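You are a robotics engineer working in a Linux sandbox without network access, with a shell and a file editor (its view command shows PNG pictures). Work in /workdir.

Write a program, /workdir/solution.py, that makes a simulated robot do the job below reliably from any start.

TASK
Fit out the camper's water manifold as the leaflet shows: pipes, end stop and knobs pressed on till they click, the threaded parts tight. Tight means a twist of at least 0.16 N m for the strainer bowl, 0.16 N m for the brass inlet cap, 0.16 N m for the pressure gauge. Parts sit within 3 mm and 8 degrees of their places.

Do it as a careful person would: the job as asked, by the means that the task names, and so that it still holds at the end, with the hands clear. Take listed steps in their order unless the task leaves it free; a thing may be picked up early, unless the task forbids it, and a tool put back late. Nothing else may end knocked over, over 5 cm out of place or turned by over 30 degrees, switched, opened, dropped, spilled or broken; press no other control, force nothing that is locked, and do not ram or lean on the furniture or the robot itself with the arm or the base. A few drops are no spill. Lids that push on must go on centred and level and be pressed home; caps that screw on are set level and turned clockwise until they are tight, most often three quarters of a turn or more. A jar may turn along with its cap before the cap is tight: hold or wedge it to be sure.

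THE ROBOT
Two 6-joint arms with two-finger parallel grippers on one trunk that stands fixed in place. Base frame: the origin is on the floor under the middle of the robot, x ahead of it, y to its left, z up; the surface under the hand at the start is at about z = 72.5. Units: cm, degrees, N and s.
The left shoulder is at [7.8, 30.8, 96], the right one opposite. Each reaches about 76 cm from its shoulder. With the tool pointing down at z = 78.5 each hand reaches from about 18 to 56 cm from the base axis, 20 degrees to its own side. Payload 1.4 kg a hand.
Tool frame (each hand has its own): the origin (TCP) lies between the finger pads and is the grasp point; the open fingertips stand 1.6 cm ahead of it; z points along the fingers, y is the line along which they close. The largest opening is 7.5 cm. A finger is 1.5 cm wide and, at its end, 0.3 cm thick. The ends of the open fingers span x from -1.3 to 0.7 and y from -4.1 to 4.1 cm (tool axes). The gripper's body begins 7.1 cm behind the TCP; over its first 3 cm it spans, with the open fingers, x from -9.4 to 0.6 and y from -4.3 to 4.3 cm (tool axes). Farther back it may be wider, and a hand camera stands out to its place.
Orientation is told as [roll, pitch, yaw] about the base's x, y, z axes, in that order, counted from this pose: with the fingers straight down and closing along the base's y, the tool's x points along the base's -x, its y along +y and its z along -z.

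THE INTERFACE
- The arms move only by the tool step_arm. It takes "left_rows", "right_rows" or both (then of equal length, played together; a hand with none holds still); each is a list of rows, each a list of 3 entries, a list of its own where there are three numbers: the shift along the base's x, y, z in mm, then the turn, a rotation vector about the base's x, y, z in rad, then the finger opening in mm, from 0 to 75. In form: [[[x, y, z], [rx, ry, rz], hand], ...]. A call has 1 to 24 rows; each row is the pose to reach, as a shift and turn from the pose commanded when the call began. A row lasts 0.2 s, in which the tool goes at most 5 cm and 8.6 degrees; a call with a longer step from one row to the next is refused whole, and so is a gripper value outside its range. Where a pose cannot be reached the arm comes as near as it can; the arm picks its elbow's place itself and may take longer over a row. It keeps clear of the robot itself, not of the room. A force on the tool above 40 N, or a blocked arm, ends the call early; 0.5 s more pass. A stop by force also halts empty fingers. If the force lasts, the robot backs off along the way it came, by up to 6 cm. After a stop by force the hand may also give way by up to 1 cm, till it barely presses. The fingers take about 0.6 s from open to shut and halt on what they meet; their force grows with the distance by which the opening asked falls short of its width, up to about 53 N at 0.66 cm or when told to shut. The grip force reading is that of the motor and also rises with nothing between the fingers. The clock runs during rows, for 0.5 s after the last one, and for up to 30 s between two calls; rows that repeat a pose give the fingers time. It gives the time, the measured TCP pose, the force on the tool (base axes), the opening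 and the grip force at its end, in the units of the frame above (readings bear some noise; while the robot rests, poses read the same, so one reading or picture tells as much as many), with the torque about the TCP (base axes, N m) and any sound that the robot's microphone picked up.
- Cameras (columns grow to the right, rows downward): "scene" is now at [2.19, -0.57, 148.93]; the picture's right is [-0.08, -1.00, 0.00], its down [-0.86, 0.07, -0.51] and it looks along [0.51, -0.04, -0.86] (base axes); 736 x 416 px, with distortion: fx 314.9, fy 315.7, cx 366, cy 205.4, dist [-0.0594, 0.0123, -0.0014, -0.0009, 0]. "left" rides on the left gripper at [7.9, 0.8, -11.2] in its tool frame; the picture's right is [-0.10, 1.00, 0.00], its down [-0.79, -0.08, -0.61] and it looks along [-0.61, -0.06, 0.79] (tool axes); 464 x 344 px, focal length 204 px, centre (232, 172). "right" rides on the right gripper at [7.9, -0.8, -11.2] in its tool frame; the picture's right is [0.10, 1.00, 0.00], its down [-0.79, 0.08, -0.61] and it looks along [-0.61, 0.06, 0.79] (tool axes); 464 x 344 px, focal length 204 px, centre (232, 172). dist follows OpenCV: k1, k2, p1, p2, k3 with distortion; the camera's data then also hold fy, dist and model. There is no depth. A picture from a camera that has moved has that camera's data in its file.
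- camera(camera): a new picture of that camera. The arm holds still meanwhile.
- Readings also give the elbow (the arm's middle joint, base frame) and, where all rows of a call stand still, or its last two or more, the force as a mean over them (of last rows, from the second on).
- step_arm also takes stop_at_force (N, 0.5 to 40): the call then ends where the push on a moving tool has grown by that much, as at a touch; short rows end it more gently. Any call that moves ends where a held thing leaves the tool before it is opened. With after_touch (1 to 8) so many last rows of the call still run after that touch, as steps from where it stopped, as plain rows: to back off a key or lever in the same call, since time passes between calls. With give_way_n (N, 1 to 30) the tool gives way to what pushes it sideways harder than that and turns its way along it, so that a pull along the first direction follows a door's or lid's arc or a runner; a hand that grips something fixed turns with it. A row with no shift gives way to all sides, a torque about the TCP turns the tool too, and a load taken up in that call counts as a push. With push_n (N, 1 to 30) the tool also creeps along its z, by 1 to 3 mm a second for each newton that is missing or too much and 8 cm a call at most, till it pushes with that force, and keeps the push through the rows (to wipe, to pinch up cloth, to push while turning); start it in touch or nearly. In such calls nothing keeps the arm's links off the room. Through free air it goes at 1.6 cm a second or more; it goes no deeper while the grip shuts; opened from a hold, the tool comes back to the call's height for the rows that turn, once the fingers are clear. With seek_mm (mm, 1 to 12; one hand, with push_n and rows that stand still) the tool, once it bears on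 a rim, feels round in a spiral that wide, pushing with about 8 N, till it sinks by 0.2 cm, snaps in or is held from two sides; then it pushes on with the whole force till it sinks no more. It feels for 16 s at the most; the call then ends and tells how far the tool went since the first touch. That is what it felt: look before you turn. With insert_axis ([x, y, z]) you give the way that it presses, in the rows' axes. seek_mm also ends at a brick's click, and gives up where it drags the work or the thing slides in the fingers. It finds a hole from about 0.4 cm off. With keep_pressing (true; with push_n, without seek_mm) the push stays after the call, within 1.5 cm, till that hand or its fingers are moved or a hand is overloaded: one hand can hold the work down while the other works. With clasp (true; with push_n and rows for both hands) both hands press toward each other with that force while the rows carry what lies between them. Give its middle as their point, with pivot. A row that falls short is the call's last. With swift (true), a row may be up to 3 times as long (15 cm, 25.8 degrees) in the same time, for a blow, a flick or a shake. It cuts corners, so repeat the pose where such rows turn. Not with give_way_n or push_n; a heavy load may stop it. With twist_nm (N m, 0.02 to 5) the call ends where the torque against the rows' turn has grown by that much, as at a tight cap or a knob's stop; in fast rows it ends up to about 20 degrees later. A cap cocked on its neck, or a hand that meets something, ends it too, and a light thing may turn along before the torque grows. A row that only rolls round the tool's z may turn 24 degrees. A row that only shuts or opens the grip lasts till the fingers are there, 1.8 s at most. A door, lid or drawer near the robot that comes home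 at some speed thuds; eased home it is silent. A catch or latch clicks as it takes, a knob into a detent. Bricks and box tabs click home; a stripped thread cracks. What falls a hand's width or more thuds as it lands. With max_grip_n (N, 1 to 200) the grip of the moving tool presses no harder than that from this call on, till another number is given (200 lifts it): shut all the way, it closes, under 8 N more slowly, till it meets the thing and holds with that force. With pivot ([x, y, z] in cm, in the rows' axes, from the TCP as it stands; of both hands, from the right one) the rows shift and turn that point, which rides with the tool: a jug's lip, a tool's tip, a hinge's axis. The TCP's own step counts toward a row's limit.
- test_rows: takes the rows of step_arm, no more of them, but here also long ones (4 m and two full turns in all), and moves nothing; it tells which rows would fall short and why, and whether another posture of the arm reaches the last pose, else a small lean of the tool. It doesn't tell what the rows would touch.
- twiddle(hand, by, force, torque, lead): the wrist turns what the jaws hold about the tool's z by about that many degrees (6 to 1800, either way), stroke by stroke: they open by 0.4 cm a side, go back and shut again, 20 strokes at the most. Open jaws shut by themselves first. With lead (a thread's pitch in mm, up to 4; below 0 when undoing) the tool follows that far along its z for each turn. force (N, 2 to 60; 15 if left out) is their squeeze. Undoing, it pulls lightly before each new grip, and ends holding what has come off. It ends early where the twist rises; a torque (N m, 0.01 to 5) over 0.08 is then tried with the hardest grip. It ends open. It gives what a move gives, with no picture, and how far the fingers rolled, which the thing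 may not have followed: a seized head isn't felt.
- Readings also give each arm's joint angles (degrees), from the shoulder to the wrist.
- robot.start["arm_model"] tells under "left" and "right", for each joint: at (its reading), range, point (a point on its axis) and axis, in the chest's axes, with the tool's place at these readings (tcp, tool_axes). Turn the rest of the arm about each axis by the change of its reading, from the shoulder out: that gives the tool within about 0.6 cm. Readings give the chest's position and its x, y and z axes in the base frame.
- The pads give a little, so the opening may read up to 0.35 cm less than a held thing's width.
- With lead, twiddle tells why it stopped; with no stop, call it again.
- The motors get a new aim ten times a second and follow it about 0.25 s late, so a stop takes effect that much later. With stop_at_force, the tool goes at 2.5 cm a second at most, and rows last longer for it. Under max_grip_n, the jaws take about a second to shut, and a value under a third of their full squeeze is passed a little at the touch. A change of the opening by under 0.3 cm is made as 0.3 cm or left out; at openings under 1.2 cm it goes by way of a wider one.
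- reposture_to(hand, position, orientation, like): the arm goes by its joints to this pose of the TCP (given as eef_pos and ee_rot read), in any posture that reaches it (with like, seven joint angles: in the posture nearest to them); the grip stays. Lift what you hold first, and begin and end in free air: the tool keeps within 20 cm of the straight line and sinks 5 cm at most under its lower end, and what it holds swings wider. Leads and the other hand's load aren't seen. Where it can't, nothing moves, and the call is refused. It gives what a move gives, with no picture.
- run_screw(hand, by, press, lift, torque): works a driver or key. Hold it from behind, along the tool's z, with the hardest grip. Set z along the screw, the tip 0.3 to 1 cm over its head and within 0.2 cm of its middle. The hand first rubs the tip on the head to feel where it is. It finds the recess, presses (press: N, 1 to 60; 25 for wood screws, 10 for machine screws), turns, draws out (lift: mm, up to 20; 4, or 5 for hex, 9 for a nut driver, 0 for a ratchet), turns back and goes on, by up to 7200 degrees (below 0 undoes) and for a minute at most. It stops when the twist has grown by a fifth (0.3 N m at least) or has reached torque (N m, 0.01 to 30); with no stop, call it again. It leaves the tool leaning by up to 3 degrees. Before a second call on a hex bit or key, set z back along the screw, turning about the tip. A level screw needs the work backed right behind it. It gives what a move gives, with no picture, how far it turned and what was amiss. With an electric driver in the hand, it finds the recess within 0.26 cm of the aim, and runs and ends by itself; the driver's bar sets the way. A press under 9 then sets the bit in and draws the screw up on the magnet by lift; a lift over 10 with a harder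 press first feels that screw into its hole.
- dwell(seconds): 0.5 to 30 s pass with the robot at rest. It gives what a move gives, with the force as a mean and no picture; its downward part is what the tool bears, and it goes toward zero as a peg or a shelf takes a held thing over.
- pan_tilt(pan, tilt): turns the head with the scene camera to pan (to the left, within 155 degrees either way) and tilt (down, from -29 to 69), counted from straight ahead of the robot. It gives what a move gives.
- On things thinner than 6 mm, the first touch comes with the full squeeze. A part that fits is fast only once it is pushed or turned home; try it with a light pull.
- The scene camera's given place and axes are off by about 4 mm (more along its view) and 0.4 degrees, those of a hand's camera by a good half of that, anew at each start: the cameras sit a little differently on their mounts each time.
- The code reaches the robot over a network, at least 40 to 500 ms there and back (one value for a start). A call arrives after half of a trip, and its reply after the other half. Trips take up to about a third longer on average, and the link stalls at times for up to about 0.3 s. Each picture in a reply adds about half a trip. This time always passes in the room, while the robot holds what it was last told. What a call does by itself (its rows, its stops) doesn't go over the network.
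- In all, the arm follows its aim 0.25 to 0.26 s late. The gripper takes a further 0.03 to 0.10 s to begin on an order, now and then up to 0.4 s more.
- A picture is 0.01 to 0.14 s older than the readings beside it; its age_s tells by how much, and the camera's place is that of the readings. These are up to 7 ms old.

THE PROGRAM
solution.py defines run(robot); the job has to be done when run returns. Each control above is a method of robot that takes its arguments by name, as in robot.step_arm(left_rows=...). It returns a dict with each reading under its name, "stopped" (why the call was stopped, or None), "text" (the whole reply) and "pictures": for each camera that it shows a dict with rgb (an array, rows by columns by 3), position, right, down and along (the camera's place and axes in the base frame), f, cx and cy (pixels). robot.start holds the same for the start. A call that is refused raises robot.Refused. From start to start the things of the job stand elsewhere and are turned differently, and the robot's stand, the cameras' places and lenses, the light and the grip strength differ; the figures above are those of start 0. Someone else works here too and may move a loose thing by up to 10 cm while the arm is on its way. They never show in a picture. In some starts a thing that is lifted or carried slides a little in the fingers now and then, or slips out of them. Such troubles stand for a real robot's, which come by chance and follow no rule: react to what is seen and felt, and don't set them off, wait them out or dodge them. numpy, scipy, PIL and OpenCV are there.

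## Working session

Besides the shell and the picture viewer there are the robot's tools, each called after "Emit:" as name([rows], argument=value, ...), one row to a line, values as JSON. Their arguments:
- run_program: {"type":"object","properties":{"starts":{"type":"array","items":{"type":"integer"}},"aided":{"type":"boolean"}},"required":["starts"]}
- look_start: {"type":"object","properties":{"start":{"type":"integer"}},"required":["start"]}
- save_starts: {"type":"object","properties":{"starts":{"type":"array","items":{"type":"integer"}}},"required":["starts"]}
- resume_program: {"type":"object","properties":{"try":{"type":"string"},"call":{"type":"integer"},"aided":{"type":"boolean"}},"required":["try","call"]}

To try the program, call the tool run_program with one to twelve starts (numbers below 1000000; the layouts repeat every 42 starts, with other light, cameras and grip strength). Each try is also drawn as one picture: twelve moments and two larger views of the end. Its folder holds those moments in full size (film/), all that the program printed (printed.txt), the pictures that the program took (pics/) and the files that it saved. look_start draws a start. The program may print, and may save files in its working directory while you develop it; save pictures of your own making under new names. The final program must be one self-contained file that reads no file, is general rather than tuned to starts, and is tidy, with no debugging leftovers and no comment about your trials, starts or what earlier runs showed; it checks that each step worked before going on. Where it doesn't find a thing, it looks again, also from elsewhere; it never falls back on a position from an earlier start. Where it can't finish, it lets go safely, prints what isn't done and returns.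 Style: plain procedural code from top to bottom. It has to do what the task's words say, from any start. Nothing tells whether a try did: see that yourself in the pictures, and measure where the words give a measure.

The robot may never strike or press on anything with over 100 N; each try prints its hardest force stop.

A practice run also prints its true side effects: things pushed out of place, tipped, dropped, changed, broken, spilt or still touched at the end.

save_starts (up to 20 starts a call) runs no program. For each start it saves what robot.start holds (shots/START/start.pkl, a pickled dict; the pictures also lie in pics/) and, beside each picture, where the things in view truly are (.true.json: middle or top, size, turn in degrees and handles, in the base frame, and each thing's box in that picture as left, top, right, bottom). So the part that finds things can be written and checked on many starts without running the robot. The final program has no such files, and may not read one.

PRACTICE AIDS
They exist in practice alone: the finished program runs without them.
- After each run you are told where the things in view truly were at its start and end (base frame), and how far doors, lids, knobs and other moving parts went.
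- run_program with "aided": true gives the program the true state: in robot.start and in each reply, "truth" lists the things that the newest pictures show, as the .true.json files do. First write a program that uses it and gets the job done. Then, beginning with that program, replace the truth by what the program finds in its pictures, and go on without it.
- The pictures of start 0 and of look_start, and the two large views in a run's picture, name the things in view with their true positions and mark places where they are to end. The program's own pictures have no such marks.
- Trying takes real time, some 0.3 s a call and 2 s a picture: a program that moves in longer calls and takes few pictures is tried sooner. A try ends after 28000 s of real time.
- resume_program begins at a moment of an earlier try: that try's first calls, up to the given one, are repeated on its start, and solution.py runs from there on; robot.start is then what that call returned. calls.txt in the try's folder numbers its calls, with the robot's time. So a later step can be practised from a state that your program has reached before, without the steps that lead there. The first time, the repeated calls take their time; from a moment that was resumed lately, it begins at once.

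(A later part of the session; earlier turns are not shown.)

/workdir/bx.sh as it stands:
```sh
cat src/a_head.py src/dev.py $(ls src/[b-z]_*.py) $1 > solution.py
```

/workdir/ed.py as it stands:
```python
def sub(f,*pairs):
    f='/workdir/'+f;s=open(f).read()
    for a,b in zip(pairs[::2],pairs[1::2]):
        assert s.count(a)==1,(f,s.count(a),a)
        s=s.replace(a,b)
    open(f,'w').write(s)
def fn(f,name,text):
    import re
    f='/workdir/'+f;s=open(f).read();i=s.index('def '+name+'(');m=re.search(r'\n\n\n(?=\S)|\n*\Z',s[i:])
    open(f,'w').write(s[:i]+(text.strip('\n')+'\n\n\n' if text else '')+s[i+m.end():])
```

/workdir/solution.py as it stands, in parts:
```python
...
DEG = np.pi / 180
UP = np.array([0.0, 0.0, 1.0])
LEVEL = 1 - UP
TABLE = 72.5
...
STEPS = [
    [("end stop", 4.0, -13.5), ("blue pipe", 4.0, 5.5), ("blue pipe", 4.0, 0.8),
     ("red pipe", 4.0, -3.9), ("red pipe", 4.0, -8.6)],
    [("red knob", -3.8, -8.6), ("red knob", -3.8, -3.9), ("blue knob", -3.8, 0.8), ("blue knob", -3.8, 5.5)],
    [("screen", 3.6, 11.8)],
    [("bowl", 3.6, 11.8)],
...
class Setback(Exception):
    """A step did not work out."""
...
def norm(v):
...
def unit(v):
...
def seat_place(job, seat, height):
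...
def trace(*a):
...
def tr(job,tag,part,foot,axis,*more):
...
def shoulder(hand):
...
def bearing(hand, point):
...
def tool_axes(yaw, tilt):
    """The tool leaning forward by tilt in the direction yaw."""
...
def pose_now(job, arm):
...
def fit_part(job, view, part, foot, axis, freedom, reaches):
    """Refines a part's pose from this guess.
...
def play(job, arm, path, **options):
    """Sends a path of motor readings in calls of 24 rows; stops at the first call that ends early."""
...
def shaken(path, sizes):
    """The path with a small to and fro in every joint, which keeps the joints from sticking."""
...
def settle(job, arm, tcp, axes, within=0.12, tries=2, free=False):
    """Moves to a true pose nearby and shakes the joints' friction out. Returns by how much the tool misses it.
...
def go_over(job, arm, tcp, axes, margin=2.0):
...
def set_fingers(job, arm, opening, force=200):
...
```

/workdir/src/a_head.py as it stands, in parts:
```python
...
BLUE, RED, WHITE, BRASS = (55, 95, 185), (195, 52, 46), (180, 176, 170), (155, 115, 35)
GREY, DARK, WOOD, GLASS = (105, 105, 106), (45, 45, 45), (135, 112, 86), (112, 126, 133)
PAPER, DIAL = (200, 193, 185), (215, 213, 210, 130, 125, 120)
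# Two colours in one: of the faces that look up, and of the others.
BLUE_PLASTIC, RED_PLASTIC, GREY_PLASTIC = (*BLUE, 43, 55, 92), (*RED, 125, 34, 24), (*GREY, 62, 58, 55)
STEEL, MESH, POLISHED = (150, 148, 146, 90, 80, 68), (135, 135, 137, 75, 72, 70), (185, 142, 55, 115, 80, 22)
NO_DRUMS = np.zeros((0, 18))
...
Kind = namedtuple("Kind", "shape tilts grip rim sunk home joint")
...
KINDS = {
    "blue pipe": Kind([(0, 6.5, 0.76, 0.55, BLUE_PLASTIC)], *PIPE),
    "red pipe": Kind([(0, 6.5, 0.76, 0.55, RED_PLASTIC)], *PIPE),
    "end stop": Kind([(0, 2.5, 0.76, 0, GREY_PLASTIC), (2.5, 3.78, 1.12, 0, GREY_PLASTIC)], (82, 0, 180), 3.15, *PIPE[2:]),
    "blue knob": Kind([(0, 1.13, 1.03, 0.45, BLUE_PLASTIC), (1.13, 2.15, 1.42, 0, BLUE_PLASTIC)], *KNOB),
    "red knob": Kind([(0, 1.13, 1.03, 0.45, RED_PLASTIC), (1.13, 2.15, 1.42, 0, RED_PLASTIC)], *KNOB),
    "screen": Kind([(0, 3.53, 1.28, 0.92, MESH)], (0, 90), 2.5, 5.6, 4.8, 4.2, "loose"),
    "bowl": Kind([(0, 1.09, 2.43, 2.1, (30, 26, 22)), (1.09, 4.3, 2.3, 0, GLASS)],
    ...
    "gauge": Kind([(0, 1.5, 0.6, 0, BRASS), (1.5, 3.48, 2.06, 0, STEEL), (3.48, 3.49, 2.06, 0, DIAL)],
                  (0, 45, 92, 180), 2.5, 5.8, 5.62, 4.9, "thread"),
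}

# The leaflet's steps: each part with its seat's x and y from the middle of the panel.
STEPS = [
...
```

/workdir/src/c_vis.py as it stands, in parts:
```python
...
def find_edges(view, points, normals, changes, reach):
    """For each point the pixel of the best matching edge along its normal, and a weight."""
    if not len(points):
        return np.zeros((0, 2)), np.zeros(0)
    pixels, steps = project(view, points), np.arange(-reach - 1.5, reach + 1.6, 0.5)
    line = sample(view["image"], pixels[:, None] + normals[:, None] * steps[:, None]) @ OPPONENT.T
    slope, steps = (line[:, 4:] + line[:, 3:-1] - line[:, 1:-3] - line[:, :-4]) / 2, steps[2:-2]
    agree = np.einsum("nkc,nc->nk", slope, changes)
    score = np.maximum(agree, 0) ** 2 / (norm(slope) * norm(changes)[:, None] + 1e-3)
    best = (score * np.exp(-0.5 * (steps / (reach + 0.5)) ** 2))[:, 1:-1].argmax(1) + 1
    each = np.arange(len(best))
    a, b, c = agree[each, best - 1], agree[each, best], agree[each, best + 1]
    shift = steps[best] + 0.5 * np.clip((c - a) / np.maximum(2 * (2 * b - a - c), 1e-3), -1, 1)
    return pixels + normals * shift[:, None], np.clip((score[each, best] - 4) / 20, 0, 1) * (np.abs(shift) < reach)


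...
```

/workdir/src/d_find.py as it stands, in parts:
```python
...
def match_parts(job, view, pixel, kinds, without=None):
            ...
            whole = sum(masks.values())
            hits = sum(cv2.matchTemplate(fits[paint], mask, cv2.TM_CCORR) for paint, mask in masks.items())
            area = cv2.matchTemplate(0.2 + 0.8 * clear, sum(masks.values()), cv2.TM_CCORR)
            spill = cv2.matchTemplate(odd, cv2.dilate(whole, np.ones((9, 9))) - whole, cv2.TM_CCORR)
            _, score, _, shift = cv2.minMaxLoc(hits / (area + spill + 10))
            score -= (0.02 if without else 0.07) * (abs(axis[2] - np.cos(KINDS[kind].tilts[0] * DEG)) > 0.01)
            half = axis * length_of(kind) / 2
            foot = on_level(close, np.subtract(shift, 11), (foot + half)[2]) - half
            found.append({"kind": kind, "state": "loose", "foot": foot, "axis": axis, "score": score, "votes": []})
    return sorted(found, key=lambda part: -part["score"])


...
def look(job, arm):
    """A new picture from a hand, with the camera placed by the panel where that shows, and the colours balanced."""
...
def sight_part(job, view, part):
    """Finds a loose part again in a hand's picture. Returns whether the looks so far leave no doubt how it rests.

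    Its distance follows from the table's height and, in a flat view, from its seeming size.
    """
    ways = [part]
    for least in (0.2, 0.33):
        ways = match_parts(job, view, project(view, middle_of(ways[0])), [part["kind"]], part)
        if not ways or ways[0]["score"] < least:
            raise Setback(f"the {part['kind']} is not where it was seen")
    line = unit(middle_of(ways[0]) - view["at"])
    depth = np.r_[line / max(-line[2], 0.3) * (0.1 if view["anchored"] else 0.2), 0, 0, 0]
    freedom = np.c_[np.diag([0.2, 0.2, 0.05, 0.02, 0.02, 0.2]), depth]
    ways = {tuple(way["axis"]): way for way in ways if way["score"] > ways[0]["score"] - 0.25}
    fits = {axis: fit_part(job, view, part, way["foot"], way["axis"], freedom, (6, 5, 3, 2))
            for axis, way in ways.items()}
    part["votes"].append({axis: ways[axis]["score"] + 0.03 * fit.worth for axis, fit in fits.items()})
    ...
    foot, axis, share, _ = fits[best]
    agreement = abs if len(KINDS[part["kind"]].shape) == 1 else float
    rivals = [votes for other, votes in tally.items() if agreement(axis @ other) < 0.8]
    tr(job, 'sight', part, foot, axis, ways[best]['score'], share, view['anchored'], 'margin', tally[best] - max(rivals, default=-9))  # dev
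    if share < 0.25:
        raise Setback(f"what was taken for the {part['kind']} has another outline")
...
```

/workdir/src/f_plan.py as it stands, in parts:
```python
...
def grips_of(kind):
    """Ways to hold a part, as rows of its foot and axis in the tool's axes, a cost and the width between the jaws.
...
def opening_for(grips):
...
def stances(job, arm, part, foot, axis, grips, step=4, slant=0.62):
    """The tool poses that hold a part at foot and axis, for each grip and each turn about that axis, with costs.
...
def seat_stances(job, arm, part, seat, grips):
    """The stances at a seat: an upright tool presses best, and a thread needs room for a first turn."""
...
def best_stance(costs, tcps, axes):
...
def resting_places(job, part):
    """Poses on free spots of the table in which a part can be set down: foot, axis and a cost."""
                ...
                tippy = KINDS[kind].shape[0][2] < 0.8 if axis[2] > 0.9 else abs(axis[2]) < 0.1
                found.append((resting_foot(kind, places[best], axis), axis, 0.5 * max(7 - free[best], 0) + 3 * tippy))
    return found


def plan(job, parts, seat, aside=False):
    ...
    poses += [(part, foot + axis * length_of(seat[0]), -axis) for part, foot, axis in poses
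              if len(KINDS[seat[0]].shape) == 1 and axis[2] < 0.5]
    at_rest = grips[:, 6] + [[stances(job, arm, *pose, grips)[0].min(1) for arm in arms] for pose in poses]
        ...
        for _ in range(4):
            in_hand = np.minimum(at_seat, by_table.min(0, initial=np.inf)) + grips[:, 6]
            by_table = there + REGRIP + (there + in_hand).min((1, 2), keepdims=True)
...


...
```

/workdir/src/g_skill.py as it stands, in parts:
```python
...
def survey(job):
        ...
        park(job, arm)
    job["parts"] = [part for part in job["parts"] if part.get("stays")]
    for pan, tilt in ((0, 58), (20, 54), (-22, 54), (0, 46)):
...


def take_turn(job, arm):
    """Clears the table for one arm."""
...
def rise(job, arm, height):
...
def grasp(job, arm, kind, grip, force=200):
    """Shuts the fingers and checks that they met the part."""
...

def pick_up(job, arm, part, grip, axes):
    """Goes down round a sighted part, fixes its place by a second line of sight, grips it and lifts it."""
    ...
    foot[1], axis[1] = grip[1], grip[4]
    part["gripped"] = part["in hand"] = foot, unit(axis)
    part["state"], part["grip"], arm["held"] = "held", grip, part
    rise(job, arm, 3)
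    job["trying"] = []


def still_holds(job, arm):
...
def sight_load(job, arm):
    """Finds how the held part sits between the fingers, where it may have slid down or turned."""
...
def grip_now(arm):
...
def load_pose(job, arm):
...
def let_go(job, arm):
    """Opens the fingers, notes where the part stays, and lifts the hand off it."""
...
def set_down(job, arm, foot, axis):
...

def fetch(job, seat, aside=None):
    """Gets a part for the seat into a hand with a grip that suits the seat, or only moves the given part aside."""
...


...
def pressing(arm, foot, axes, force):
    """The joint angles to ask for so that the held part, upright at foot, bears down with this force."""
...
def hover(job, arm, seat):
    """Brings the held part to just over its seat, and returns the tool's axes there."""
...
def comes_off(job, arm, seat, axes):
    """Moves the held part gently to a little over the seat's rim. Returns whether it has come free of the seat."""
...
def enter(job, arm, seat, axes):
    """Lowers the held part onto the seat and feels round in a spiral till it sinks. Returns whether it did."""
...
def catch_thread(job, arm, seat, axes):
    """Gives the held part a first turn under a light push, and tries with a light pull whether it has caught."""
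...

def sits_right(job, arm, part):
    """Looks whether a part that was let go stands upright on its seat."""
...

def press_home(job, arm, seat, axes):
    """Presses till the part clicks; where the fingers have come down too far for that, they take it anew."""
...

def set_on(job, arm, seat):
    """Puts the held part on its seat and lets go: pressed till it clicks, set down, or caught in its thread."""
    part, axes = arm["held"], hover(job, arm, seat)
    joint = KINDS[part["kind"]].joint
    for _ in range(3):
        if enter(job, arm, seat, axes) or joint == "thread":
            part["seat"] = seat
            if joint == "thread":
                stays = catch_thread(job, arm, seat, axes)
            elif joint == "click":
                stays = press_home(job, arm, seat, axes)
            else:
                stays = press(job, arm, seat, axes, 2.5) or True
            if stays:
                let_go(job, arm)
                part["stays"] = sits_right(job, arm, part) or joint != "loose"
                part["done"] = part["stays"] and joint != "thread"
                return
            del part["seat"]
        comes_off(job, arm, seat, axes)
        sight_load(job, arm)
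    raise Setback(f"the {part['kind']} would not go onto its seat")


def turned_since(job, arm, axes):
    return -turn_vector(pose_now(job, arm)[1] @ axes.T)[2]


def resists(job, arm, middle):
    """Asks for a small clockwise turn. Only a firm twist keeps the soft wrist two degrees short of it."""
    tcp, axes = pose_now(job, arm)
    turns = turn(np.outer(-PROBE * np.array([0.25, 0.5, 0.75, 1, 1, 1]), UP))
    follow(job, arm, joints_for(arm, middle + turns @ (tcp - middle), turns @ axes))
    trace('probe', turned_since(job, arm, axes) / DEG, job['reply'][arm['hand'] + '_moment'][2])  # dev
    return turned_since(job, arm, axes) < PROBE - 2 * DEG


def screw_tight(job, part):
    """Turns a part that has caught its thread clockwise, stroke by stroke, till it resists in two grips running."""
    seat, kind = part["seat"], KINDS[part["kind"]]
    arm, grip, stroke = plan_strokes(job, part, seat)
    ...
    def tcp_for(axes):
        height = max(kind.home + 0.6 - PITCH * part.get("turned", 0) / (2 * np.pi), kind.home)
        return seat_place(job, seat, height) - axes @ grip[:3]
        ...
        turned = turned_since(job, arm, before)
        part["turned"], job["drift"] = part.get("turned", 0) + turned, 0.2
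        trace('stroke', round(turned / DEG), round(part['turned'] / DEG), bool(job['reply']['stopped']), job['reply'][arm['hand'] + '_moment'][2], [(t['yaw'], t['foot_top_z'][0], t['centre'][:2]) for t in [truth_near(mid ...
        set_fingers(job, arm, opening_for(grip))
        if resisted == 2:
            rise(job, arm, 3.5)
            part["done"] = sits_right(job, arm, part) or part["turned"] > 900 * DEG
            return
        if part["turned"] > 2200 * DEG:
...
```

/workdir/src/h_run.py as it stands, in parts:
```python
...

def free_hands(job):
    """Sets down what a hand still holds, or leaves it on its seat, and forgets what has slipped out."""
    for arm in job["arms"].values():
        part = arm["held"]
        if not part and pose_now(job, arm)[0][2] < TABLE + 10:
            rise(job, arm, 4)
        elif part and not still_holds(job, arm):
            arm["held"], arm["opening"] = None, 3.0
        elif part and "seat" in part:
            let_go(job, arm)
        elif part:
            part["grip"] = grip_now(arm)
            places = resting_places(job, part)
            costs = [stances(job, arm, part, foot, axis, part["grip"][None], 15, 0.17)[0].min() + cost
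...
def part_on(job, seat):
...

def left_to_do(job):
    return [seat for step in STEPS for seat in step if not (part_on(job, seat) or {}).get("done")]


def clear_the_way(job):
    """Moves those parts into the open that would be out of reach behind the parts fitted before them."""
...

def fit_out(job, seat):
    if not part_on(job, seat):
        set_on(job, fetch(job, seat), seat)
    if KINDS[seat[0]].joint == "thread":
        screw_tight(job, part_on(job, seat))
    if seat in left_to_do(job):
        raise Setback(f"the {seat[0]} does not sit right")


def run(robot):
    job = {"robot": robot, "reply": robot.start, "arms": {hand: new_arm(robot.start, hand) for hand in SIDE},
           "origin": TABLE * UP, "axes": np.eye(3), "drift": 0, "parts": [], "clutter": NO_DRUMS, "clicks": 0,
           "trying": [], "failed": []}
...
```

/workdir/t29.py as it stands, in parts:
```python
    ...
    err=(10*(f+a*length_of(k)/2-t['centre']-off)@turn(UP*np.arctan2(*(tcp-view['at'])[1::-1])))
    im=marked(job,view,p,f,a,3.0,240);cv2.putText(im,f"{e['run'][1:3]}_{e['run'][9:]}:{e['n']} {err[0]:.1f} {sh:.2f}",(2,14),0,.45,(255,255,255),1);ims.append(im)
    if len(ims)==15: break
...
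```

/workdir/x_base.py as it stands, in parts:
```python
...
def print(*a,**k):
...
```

View /workdir/tmp/a.png

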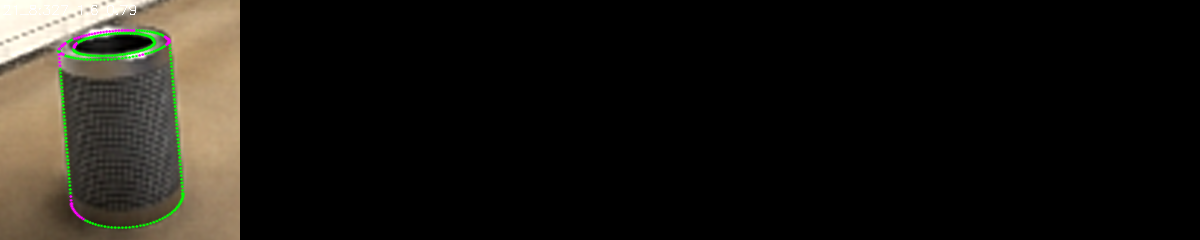

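```bash
cd /workdir && export OMP_NUM_THREADS=1 && python - <<'EOF'
from ed import *
sub('src/a_head.py',
'GREY, DARK, WOOD, GLASS = (105, 105, 106), (45, 45, 45), (135, 112, 86), (112, 126, 133)\nPAPER, DIAL = (200, 193, 185), (215, 213, 210, 130, 125, 120)\n',
'GREY, DARK, WOOD, GLASS = (105, 105, 106), (45, 45, 45), (135, 112, 86), (112, 126, 133)\nPAPER, MESH = (200, 193, 185), (75, 72, 70)\n',
'STEEL, MESH, POLISHED = (150, 148, 146, 90, 80, 68), (135, 135, 137, 75, 72, 70), (185, 142, 55, 115, 80, 22)',
'STEEL, DIAL, POLISHED = (150, 148, 146, 90, 80, 68), (215, 213, 210, 130, 125, 120), (185, 142, 55, 115, 80, 22)',
'''    "screen": Kind([(0, 3.53, 1.28, 0.92, MESH)], (0, 90), 2.5, 5.6, 4.8, 4.2, "loose"),''',
'''    "screen": Kind([(0, 0.3, 1.28, 0.92, STEEL), (0.3, 3.25, 1.28, 0.92, MESH), (3.25, 3.55, 1.28, 0.92, STEEL)],
                   (0, 90), 2.5, 5.6, 4.8, 4.2, "loose"),''',
'''5.8, 5.62, 4.9, "thread"),
}
''','''5.8, 5.62, 4.9, "thread"),
}
REVERSIBLE = "blue pipe", "red pipe", "screen"
''')
sub('src/d_find.py','abs if len(KINDS[part["kind"]].shape) == 1 else float','abs if part["kind"] in REVERSIBLE else float')
sub('src/f_plan.py','if len(KINDS[seat[0]].shape) == 1 and axis[2] < 0.5','if seat[0] in REVERSIBLE and axis[2] < 0.5')
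EOF
grep -n "shape" src/*.py | grep -v "^src/a_head"; python t29.py "end stop" 021_start10:24 021_start17:28; python t29.py pipe; cp tmp/a.png tmp/b.png;  python t29.py "end stop" 021_start10:24 021_start17:28 021_start10:27; cat t7.py
```

```text
src/c_vis.py:15:        maps = cv2.initUndistortRectifyMap(real, np.array(picture["dist"]), None, ideal, image.shape[1::-1], cv2.CV_32F)
src/c_vis.py:20:            "free": np.ones(image.shape[:2], np.float32), "load": NO_DRUMS}
src/c_vis.py:158:    amounts = np.zeros(freedom.shape[1]) if start is None else start
src/c_vis.py:219:    covered = np.zeros(view["free"].shape, np.uint8)
src/d_find.py:1:# ---------------------------------------------------------------- finding things by their colours and shapes
src/d_find.py:18:    colour = cast(view, pixels.reshape(-1, 2), np.vstack([drums, view["load"]]), blocks + view["blocks"])[1]
src/d_find.py:20:    return (colour == WOOD).all(1).reshape(inside.shape) & inside & (
src/d_find.py:26:    colours = sample(view["image"], pixels.reshape(-1, 1, 2))[:, 0] if len(pixels) else np.zeros((0, 3))
src/d_find.py:37:    which, where = np.unravel_index(scores.argmax(), scores.shape)
src/d_find.py:67:    return cv2.fillConvexPoly(np.zeros(wood.shape, np.uint8), cv2.convexHull(cells), 1)
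src/d_find.py:113:        paints = {tuple(paint) for paint in (*drums[:, 8:14].reshape(-1, 3), *BORE_SHADE * drums[drums[:, 7] > 0, 11:14])}
src/d_find.py:118:            colour = cast(close, grid[11:-11, 11:-11].reshape(-1, 2), part_drums(kind, foot, axis),
src/d_find.py:119:                          [(np.array([[0, 0, 1, -level]]), WOOD)])[1].reshape(43, 43, 3)
src/d_find.py:153:        spot = MAP[np.unravel_index(heap.argmax(), heap.shape)]
src/d_find.py:186:    return np.reshape([post(x, y, TABLE, TABLE + 8, 2.5, DARK) for x, y, _ in spots], (-1, 18))
src/e_move.py:16:    return np.array([[*(foot + along * axis), row[2]] for row in KINDS[kind].shape
src/e_move.py:23:    flat = points.reshape(-1, 3)
src/e_move.py:30:        ends, reach = group[:, :6].reshape(-1, 3), group[:, 6].max() + balls[:, 3].max() + 3
src/e_move.py:33:    return gaps.reshape(-1, len(balls)) - balls[:, 3], points[..., 2] - TABLE - balls[:, 3]
src/f_plan.py:39:    costs, openings = np.full(tcps.shape[:2], np.inf), opening_for(grips)
src/f_plan.py:74:    best = np.unravel_index(costs.argmin(), costs.shape)
src/f_plan.py:82:    places = MAP[::2, ::2].reshape(-1, 3)
src/f_plan.py:93:                tippy = KINDS[kind].shape[0][2] < 0.8 if axis[2] > 0.9 else abs(axis[2]) < 0.1
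src/f_plan.py:112:                          for foot, axis, cost in places[1:]]).reshape(-1, *at_seat.shape)
src/f_plan.py:121:    place, hand, grip = np.unravel_index(total.argmin(), total.shape)
src/f_plan.py:136:            grip, middle = np.unravel_index(worth.argmax(), worth.shape)
what was taken for the end stop has another outline
what was taken for the end stop has another outline
from lab import *
ims=[];E=[];J={}
for s in (3,37,24,4,18,11,33,36,8,14):
    L=load(f'014_start{s}');e=[e for e in L.values() if e['cam']=='scene'][int(sys.argv[1])];T=layout(s);t0=time.time()
    job,v=first_survey(e['pic']);J[s]=job,v;out=[];D=[]
    for p in job['parts']:
        t=min([t for t in T if NAMES.get(t['name'])==p['kind']],key=lambda t:norm(middle_of(p)-t['centre']));d=middle_of(p)-t['centre'];D.append(d)
        rival=max([f['score'] for f in FOUND if f['score']>0 and f['kind']!=p['kind'] and norm(middle_of(f)-middle_of(p))<2.5]+[0])
        tl=np.arccos(p['axis'][2])/DEG
        if p["score"]<.55 or p["score"]-rival<.15 or abs(tl-t["tilt"])>10 or norm(d)>3: out.append(f"{p['kind'].split()[-1][:3]} {p['score']*100:.0f}/{rival*100:.0f}"+(f" TILT {tl:.0f}/{t['tilt']}" if abs(tl-t['tilt'])>10 else '')+(' WRONG' if norm(d)>3 else ''))
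    D=np.array(D);print(s,f'{time.time()-t0:.1f}s',missing_kinds(job),'board' in job,np.median(D,0)[:2],'dev',np.abs(D-np.median(D,0)).max(0)[:2],*out)
pickle.dump(J,open('tmp/J.pkl','wb'))
```

View /workdir/tmp/a.png

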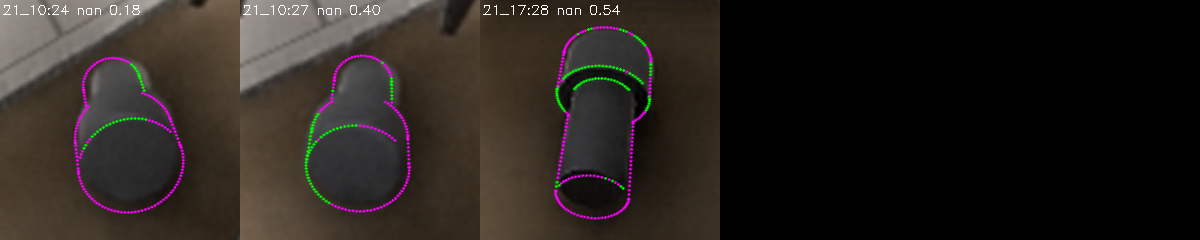

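View /workdir/tmp/b.png

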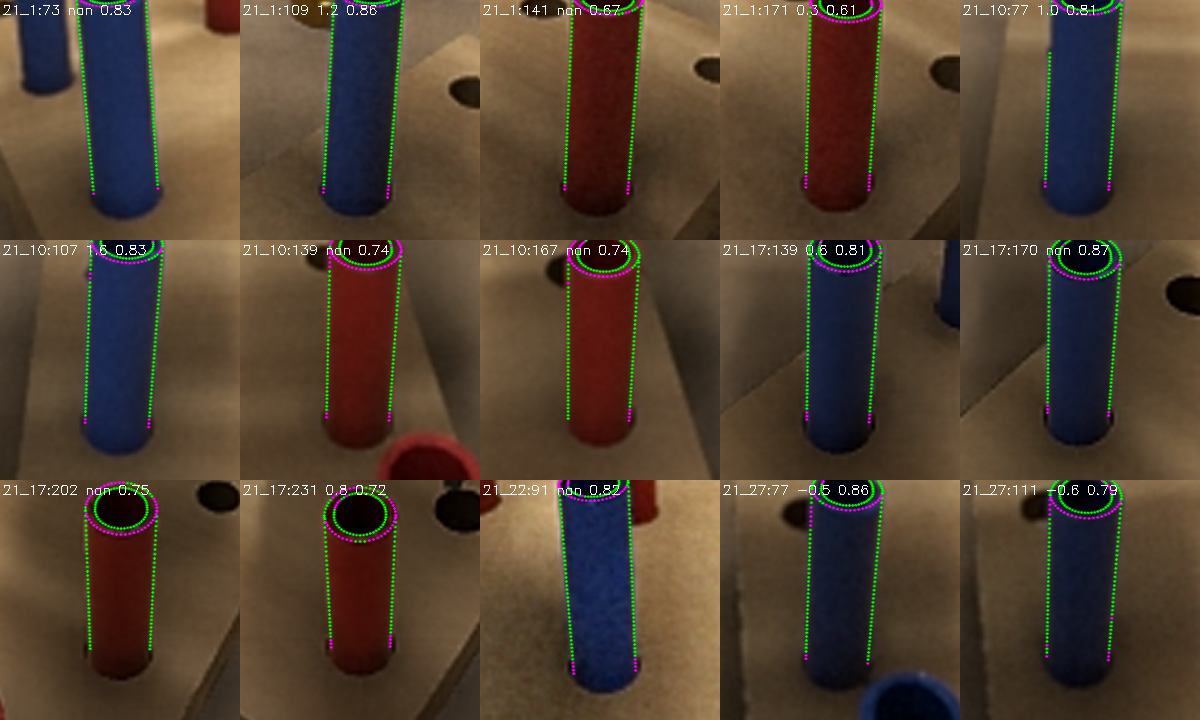

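```bash
cd /workdir && export OMP_NUM_THREADS=1 && python t20.py "(0,)" 2>&1 | tail -9; python - <<'EOF'
from ed import *
sub('src/c_vis.py',
'''    slope, steps = (line[:, 4:]''','''    line *= np.clip(80 / (line[..., :1].mean(1, keepdims=True) + 1), 1, 2.2)  # edges in the shade count as much
    slope, steps = (line[:, 4:]''')
EOF
python t28.py; python t20.py "(0,)" 2>&1 | tail -9
```

```text
bowl 0 46 mean [-0.35  0.3   0.13 -0.55  0.77] sd [0.52 0.35 0.55 1.64] bad 0 0 multi 0
cap 0 12 mean [-0.37 -0.25  0.35 -0.46  0.65] sd [0.75 0.5  0.48 0.98] bad 0 0 multi 0
gauge 0 12 mean [ 0.   -0.68 -0.02  0.95  0.57] sd [1.2  0.67 0.73 1.58] bad 1 0 multi 0
knob 0 120 mean [-0.49  0.5  -0.02 -0.08  0.71] sd [0.85 0.54 0.71 0.8 ] bad 0 0 multi 0
pipe 0 125 mean [ 0.45 -0.04 -0.21 -0.37  0.85] sd [0.95 0.38 0.74 1.04] bad 2 1 multi 5
screen 0 36 mean [ 1.02  0.35  0.35 -0.25  0.75] sd [1.82 0.47 0.78 2.11] bad 7 0 multi 1
stop 0 32 mean [ 0.44  0.46 -2.08 -0.21  0.83] sd [0.8  0.56 1.76 1.3 ] bad 0 11 multi 1
[]
bowl 15 mean [-0.7  -0.64 -0.36  2.02  0.84  0.86  1.    1.  ] sd [0.7  0.76 0.1 ] min [0.81 0.77] []
cap 21 mean [0.51 0.68 0.59 0.7  0.79 0.79 0.52 0.79] sd [0.83 0.73 0.1 ] min [0.73 0.56] []
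gauge 14 mean [ 0.34 -1.03  0.18  7.67  0.78  0.56  0.5   0.76] sd [0.83 0.71 0.1 ] min [0.65 0.34] [('1_10', 512, 46, False), ('1_17', 531, 45, False)]
knob 36 mean [ 0.26  0.74 -0.11  0.69  0.76  0.95  0.92  1.14] sd [1.41 0.67 0.1 ] min [0.67 0.83] []
pipe 37 mean [1.08 0.22 0.59 0.65 0.68 0.79 1.   0.22] sd [1.26 0.81 0.27] min [0.59 0.63] []
screen 19 mean [ 0.86 -0.08 -0.17  1.11  0.74  0.77  1.    0.63] sd [1.08 0.7  0.32] min [0.55 0.66] []
stop 37 mean [-0.01  0.35 -0.01  0.49  0.71  0.7   0.86  0.43] sd [1.86 0.85 0.72] min [0.58 0.37] []
bowl 0 46 mean [-0.34  0.3   0.11 -0.54  0.78] sd [0.52 0.35 0.55 1.68] bad 0 0 multi 0
cap 0 12 mean [-0.39 -0.26  0.35 -0.46  0.65] sd [0.76 0.49 0.48 0.97] bad 0 0 multi 0
gauge 0 12 mean [-0.2  -0.58 -0.45  1.16  0.58] sd [1.13 0.69 2.02 1.85] bad 0 1 multi 1
knob 0 120 mean [-0.48  0.51 -0.01  0.04  0.76] sd [0.86 0.55 0.68 0.91] bad 0 0 multi 0
pipe 0 125 mean [ 0.45 -0.04 -0.25 -0.39  0.87] sd [0.93 0.38 0.74 1.04] bad 2 1 multi 5
screen 0 36 mean [ 1.07  0.37  0.25 -0.32  0.76] sd [1.83 0.49 0.77 2.  ] bad 7 0 multi 0
stop 0 32 mean [ 0.45  0.46 -2.12 -0.2   0.83] sd [0.8  0.56 1.73 1.32] bad 0 11 multi 1
```

```bash
cd /workdir && export OMP_NUM_THREADS=1 && cat t20.py; cat t27.py; sed -i 's/^    im=marked(job,view,p,f,a,3.0,240)/    if os.environ.get("BAD") and not abs(err[0])>float(os.environ["BAD"]): continue\n&/' t29.py; BAD=2.2 python t29.py "end stop"; OLD=1 python t20.py "(0,)" screen
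```

```text
import os,sys
if os.environ.get('OLD'): exec(open('lab.py').read().replace('/src/','/src_021/').replace(';fix(job)',''))
else: exec(open('lab.py').read())
from multiprocessing import Pool
D=pickle.load(open('tmp/loads.pkl','rb'));SL=eval(sys.argv[1]);D=[e for e in D if len(sys.argv)<3 or any(a in e['job']['arms'][e['cam']]['held']['kind'] for a in sys.argv[2:])]
OUT=[]
def tr(job,tag,part,foot,axis,share,*m): OUT[:]=foot,axis,share,m[-1]
look0=look
def one(i):
    global look
    look=look0
    e=D[i];job,arm,view=view_of(e);part=arm['held'];look=lambda j,a:view
    (tcp,axes),(foot,axis)=view['tool'],part['gripped']
    pn=[t for t in e['truth'] if t['name']=='manifold panel']
    if not pn or (axes@axis)[2]<.9: return
    off=(job['origin']-pn[0]['centre'])*LEVEL;R=[]
    t=truth_near(tcp+axes@(foot+axis*length_of(part['kind'])/2))
    for slide in SL:
        part['gripped']=foot+axes.T@UP*slide,axis;sight_load(job,arm);f,a,s,m=OUT
        R.append([*(10*(f+a*length_of(part['kind'])/2-t['centre']-off)@turn(UP*np.arctan2(*(tcp-view['at'])[1::-1]))),np.arccos(a[2])/DEG-t['tilt'],s,bool(m)])
    return e['run'],e['n'],part['kind'].split()[-1],np.array(R)
with Pool(2) as p: O=[o for o in p.map(one,range(len(D))) if o]
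for k in sorted({o[2] for o in O}):
    for j,s in enumerate(SL):
        A=np.array([o[3][j] for o in O if o[2]==k])
        print(k,s,len(A),'mean',A[:,:5].mean(0),'sd',A[:,:4].std(0),'bad',np.sum(norm(A[:,:2])>3),np.sum(abs(A[:,2])>3),'multi',int(A[:,5].sum()))
if os.environ.get('V'): print([(o[0][2:].replace('start',''),o[1],o[3][0][:3].round().tolist()) for o in O if norm(o[3][0][:3])>3.5])
from lab import *
D=pickle.load(open('tmp/loads.pkl','rb'));ims=[];seen=set()
for e in D[::-1]:
    p=e['job']['arms'][e['cam']]['held']
    if sys.argv[1] not in p['kind'] or e['run'] in seen: continue
    seen.add(e['run']);job,arm,v=view_of(e);sight_load(job,arm);p=arm['held'];tcp,ax=v['tool'];f,a=p['in hand']
    ims.append(marked(job,v,p,tcp+ax@f,ax@a,3.4,260));t=truth_near(tcp)
    cv2.putText(ims[-1],f"{e['run']}:{e['n']} {10*((tcp+ax@(f+a*length_of(p['kind'])/2))[2]-t['centre'][2]):.1f}",(3,14),0,.45,(0,255,255))
cv2.imwrite('tmp/a.png',np.vstack([np.hstack(ims[:5]),np.hstack(ims[5:10])]))
screen 0 36 mean [ 1.04  0.36  0.22 -0.38  0.73] sd [1.8  0.47 0.95 2.09] bad 7 0 multi 0
```

View /workdir/tmp/a.png

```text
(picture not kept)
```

```bash
cd /workdir && export OMP_NUM_THREADS=1 && python - <<'EOF'
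from ed import *
s=open('src/c_vis.py').read()
l='''    line *= np.clip(80 / (line[..., :1].mean(1, keepdims=True) + 1), 1, 2.2)  # edges in the shade count as much\n'''
open('src/c_vis.py','w').write(s.replace(l,''))
s=open('src/d_find.py').read()
if 'if share < 0.25:' in s: sub('src/d_find.py','if share < 0.25:','if share < 0.25 and ways[best]["score"] < 0.5:')
EOF
python t28.py | tail -3; V=1 python t20.py "(0,)" screen; python t27.py screen
```

```text
pipe 37 mean [1.01 0.21 0.6  0.53 0.68 0.75 1.   0.22] sd [1.27 0.81 0.28] min [0.59 0.61] []
screen 19 mean [ 0.88 -0.1  -0.16  1.11  0.74  0.76  1.    0.62] sd [1.09 0.71 0.32] min [0.55 0.65] []
stop 37 mean [ 0.35  0.32 -0.09  0.45  0.72  0.65  0.84  0.43] sd [1.12 0.84 0.48] min [0.57 0.18] []
screen 0 36 mean [ 1.02  0.35  0.35 -0.25  0.75] sd [1.82 0.47 0.78 2.11] bad 7 0 multi 1
[('0_8', 343, [5.0, 0.0, 0.0]), ('0_8', 346, [5.0, 1.0, -1.0]), ('0_8', 363, [5.0, 0.0, -0.0]), ('0_8', 380, [5.0, -0.0, -1.0]), ('0_8', 397, [4.0, 0.0, -1.0]), ('1_8', 348, [5.0, 1.0, 0.0])]
```

View /workdir/tmp/a.png

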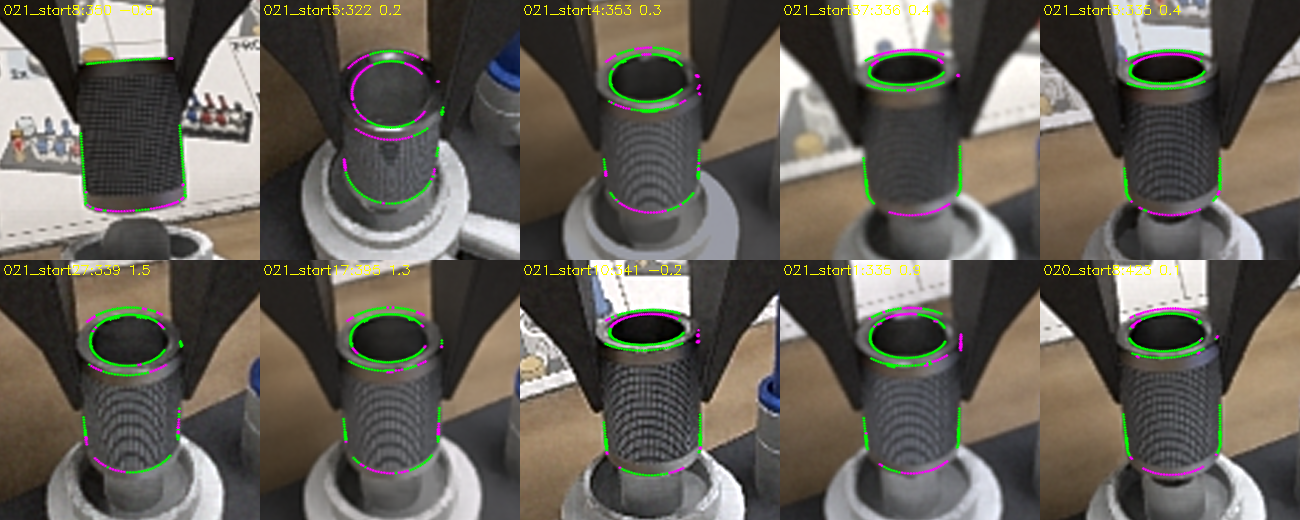

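```bash
cd /workdir && cat runs/021_start*/out.txt | grep SITS | sed -e 's/\[ */[/g' -e 's/ *\]/]/g' | python -c "
import sys,re,numpy as np
np.set_printoptions(precision=2,suppress=True,linewidth=200)
D={}
for l in sys.stdin:
    m=re.search(r'SITS (.*?) ax \[(.*?)\] (\S+) \[(.*?)\]',l)
    D.setdefault(m[1].split()[-1],[]).append([float(m[3]),*map(float,m[4].split())])
for k,v in D.items():
    v=np.array(v);print(k,len(v),'min',v.min(0),'max',v.max(0))
"; cat runs/02[01]_start*/out.txt | grep "pressed" | awk '{print $3,$4}' | sort | uniq -c
```

```text
stop 10 min [ 0.75 -1.24 -0.37 -1.34] max [1.   1.62 0.9  0.09]
pipe 36 min [ 0.64 -1.87 -0.89 -1.19] max [0.94 2.69 1.46 0.64]
knob 36 min [ 0.42 -1.25 -0.79 -0.63] max [0.74 0.24 1.03 0.99]
screen 9 min [ 0.41 -2.62  0.01 -0.03] max [0.79 0.1  2.42 2.23]
bowl 18 min [ 0.58 -0.58 -1.43 -0.03] max [0.94 1.91 0.77 5.94]
gauge 12 min [ 0.36 -1.67 -0.94 -0.16] max [0.76 1.4  1.31 4.97]
cap 12 min [ 0.28 -0.36 -0.75  0.94] max [0.8  1.26 0.4  6.71]
      1 12.5 1
      8 15.0 1
     39 17.5 1
     15 2.5 0
     42 20.0 1
     39 22.5 1
      7 25.0 1
      1 27.5 0
```

```bash
cd /workdir && export OMP_NUM_THREADS=1 && python - <<'EOF'
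from ed import *
G='src/g_skill.py'
fn(G,'press','''
def press(job, arm, seat, axes):
    """Presses the held part straight down: lightly, or harder and harder till it clicks. Returns whether it did."""
    kind = KINDS[arm["held"]["kind"]]
    most = 37.5 if kind.joint == "click" else 2.5
    if job["reply"][arm["hand"] + "_grasp_force"] < 0.8 * most:
        set_fingers(job, arm, 0)
    home, clicks = seat_place(job, seat, kind.home + 0.05), job["clicks"]
    for force in np.arange(2.5, most + 0.1, 2.5):
        ramp = np.linspace(pressing(arm, home, axes, force - 2.5), pressing(arm, home, axes, force), 6)
        if play(job, arm, shaken(ramp, 1.3))["stopped"] or job["clicks"] > clicks:
            break
    trace('pressed', force, job['clicks'] - clicks, 10 * (load_pose(job, arm)[0] - home), job['reply'][arm['hand'] + '_contact_force'])  # dev
    play(job, arm, np.linspace(arm["aim"], pressing(arm, home, axes, 0), 9)[1:])
    return job["clicks"] > clicks
''')
fn(G,'sits_right','''
def standing_height(job, arm, part):
    """Looks how far above its place a part stands on its seat. That is infinite if the part isn't there."""
    view, kind = look(job, arm), KINDS[part["kind"]]
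    freedom = np.diag([0.2, 0.2, 0.4, 0.05, 0.05, 0.05])
    fit = max((fit_part(job, view, part, part["foot"] + height * UP, UP, freedom, (6, 3, 2))
               for height in np.arange(0, kind.rim - kind.home, 0.5)),
              key=lambda fit: fit.share - 0.1 * norm(fit.foot - part["foot"]))
    tr(job, 'SITS', part, *fit[:3], 10 * (fit.foot - part['foot']))  # dev
    offset = fit.foot - part["foot"]
    return offset[2] if fit.share > 0.25 and norm(LEVEL * offset) < 0.6 else np.inf
''')
fn(G,'press_home','')
fn(G,'set_on','''
def set_on(job, arm, seat):
    """Puts the held part on its seat and lets go: pressed till it clicks, set down, or caught in its thread.

    A picture says least about the part's distance from the camera, so further tries vary that.
    """
    part, axes = arm["held"], hover(job, arm, seat)
    kind = KINDS[part["kind"]]
    for farther in (0, 0.35, -0.35):
        foot, axis = part["in hand"]
        part["in hand"] = foot + farther * axes.T @ unit(LEVEL * (axes @ (foot - arm["lens"]))), axis
        if enter(job, arm, seat, axes) or kind.joint == "thread":
            part["seat"] = seat
            if kind.joint == "thread":
                stays = catch_thread(job, arm, seat, axes)
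            else:
                part["done"] = press(job, arm, seat, axes)
                stays = part["done"] or load_pose(job, arm)[0][2] < TABLE + kind.home + 0.3
            if stays:
                let_go(job, arm)
                part["done"] |= standing_height(job, arm, part) < 0.5 and kind.joint == "loose"
                return
            del part["seat"]
        comes_off(job, arm, seat, axes)
        sight_load(job, arm)
    raise Setback(f"the {part['kind']} would not go onto its seat")


def press_again(job, part):
    """Takes a fresh grip on a part that stands on its seat and presses it home, or else takes it off."""
    seat, grips, arms = part["seat"], grips_of(part["kind"]), list(job["arms"].values())
    costs = grips[:, 6] + [seat_stances(job, arm, part, seat, grips)[0].min(1) + arm["parked"] for arm in arms]
    hand, choice = np.unravel_index(costs.argmin(), costs.shape)
    arm, grip = arms[hand], grips[choice]
    _, tcp, axes = best_stance(*seat_stances(job, arm, part, seat, grip[None]))
    take_turn(job, arm)
    arm["opening"] = float(opening_for(grip))
    go_over(job, arm, tcp + 3.5 * UP, axes)
    height = standing_height(job, arm, part)
    if np.isfinite(height):
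        settle(job, arm, part["foot"] + (height + 0.2) * UP - axes @ grip[:3], axes)
        grasp(job, arm, part["kind"], grip)
        note_load(arm, part, grip, grip[:3], grip[3:6])
        part["done"] = press(job, arm, seat, axes) or not comes_off(job, arm, seat, axes)
    if not part["done"]:
        del part["seat"]
        raise Setback(f"the {part['kind']} does not stay on its seat")
    let_go(job, arm)
''')
sub(G,'''    part["gripped"] = part["in hand"] = foot, unit(axis)
    part["state"], part["grip"], arm["held"] = "held", grip, part
''','''    note_load(arm, part, grip, foot, unit(axis))
''','''def pick_up(job''','''def note_load(arm, part, grip, foot, axis):
    """Notes that the arm holds a part, with the grip that was planned and the pose in the tool that it got."""
    part["gripped"] = part["in hand"] = foot, axis
    part["state"], part["grip"], arm["held"] = "held", grip, part


def pick_up(job''',
'''if part.get("stays")]''','''if "seat" in part]''',
'''        if resisted == 2:
            rise(job, arm, 3.5)
            part["done"] = sits_right(job, arm, part) or part["turned"] > 900 * DEG
''','''        run_down = part["turned"] > 900 * DEG
        if resisted >= (2 if run_down else 4):
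            rise(job, arm, 3.5)
            part["done"] = standing_height(job, arm, part) < 0.45 or run_down
''','part.get("turned", 0) + turned','part["turned"] + turned','PITCH * part.get("turned", 0)','PITCH * part["turned"]')
sub('src/d_find.py','''            found.append({"kind": kind, "state": "loose", "foot": foot, "axis": axis, "score": score, "votes": []})''',
'''            found.append({"kind": kind, "foot": foot, "axis": axis, "score": score,
                          "state": "loose", "votes": [], "turned": 0, "done": False})''')
sub(G,'''def fetch(job''','''def put_aside(job, arm):
    """Sets the held part down on a free spot: so that it rests there, or else as low as the hand can bring it."""
    part, hand = arm["held"], arm["hand"]
    part["grip"] = grip_now(arm)
    places = resting_places(job, part)
    costs = [stances(job, arm, part, foot, axis, part["grip"][None], 15, 0.17)[0].min() + cost
             for foot, axis, cost in places]
    if np.isfinite(min(costs)):
        set_down(job, arm, *places[np.argmin(costs)][:2])
    else:
        spot = min(places, key=lambda place: abs(norm(place[0] - shoulder(hand)) - 45))[0]
        go_over(job, arm, spot, tool_axes(bearing(hand, spot), 0), 0.8)
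        let_go(job, arm)


def fetch(job''')
sub('src/f_plan.py','''3 * tippy))
    return found''','''3 * tippy))
    if not found:
        raise Setback(f"the table has no free spot for the {kind}")
    return found''',''' for foot, axis, cost in places[1:]]).reshape(-1, *at_seat.shape)''',''' for foot, axis, cost in places[1:]])''','by_table.min(0, initial=np.inf)','by_table.min(0)')
H='src/h_run.py'
fn(H,'free_hands','''
def free_hands(job):
    """Leaves what a hand still holds on its seat or on the table, and lifts the empty hands."""
    for arm in job["arms"].values():
        if arm["held"] and "seat" in arm["held"]:
            let_go(job, arm)
        elif arm["held"] and still_holds(job, arm):
            put_aside(job, arm)
        else:
            arm["held"], arm["opening"] = None, max(arm["opening"], 3.0)
            if pose_now(job, arm)[0][2] < TABLE + 10:
                rise(job, arm, 4)
''')
fn(H,'fit_out','''
def fit_out(job, seat):
    if not part_on(job, seat):
        set_on(job, fetch(job, seat), seat)
    part = part_on(job, seat)
    if KINDS[seat[0]].joint == "thread":
        screw_tight(job, part)
    elif not part["done"]:
        press_again(job, part)
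    if not part["done"]:
        raise Setback(f"the {seat[0]} does not sit right")
''')
fn(H,'left_to_do','''
def left_to_do(job):
    done = [part["seat"] for part in job["parts"] if part["done"]]
    return [seat for step in STEPS for seat in step if seat not in done]
''')
EOF
sh bx.sh && python -c "import solution" && grep -n "sits_right\|stays\"" solution.py; cat runs/021_start*/out.txt | grep "pressed 2.5" | cut -c1-70
```

```text
[339] pressed 2.5 0 [-0.37 -0.22 -0.12] [-3.7, 0.5, 2.3]
[345] pressed 2.5 0 [-1.57  0.01 -0.4 ] [5.4, -2.6, 2.9]
[400] pressed 2.5 0 [ 0.27 -0.6   1.36] [-1.2, 0.2, 1.7]
[345] pressed 2.5 0 [1.32 0.15 1.52] [2.2, 0.0, 2.3]
[339] pressed 2.5 0 [-2.    0.17  0.16] [1.6, -1.1, 4.0]
[340] pressed 2.5 0 [-1.05  1.33 -1.12] [-3.6, 1.7, 1.7]
[358] pressed 2.5 0 [ 1.05  0.28 -1.13] [1.1, -0.6, 3.2]
[326] pressed 2.5 0 [-0.48 -0.58  1.26] [-8.5, 3.0, 2.7]
[358] pressed 2.5 0 [-0.62 -0.82  1.61] [-2.0, 1.0, 1.7]
```

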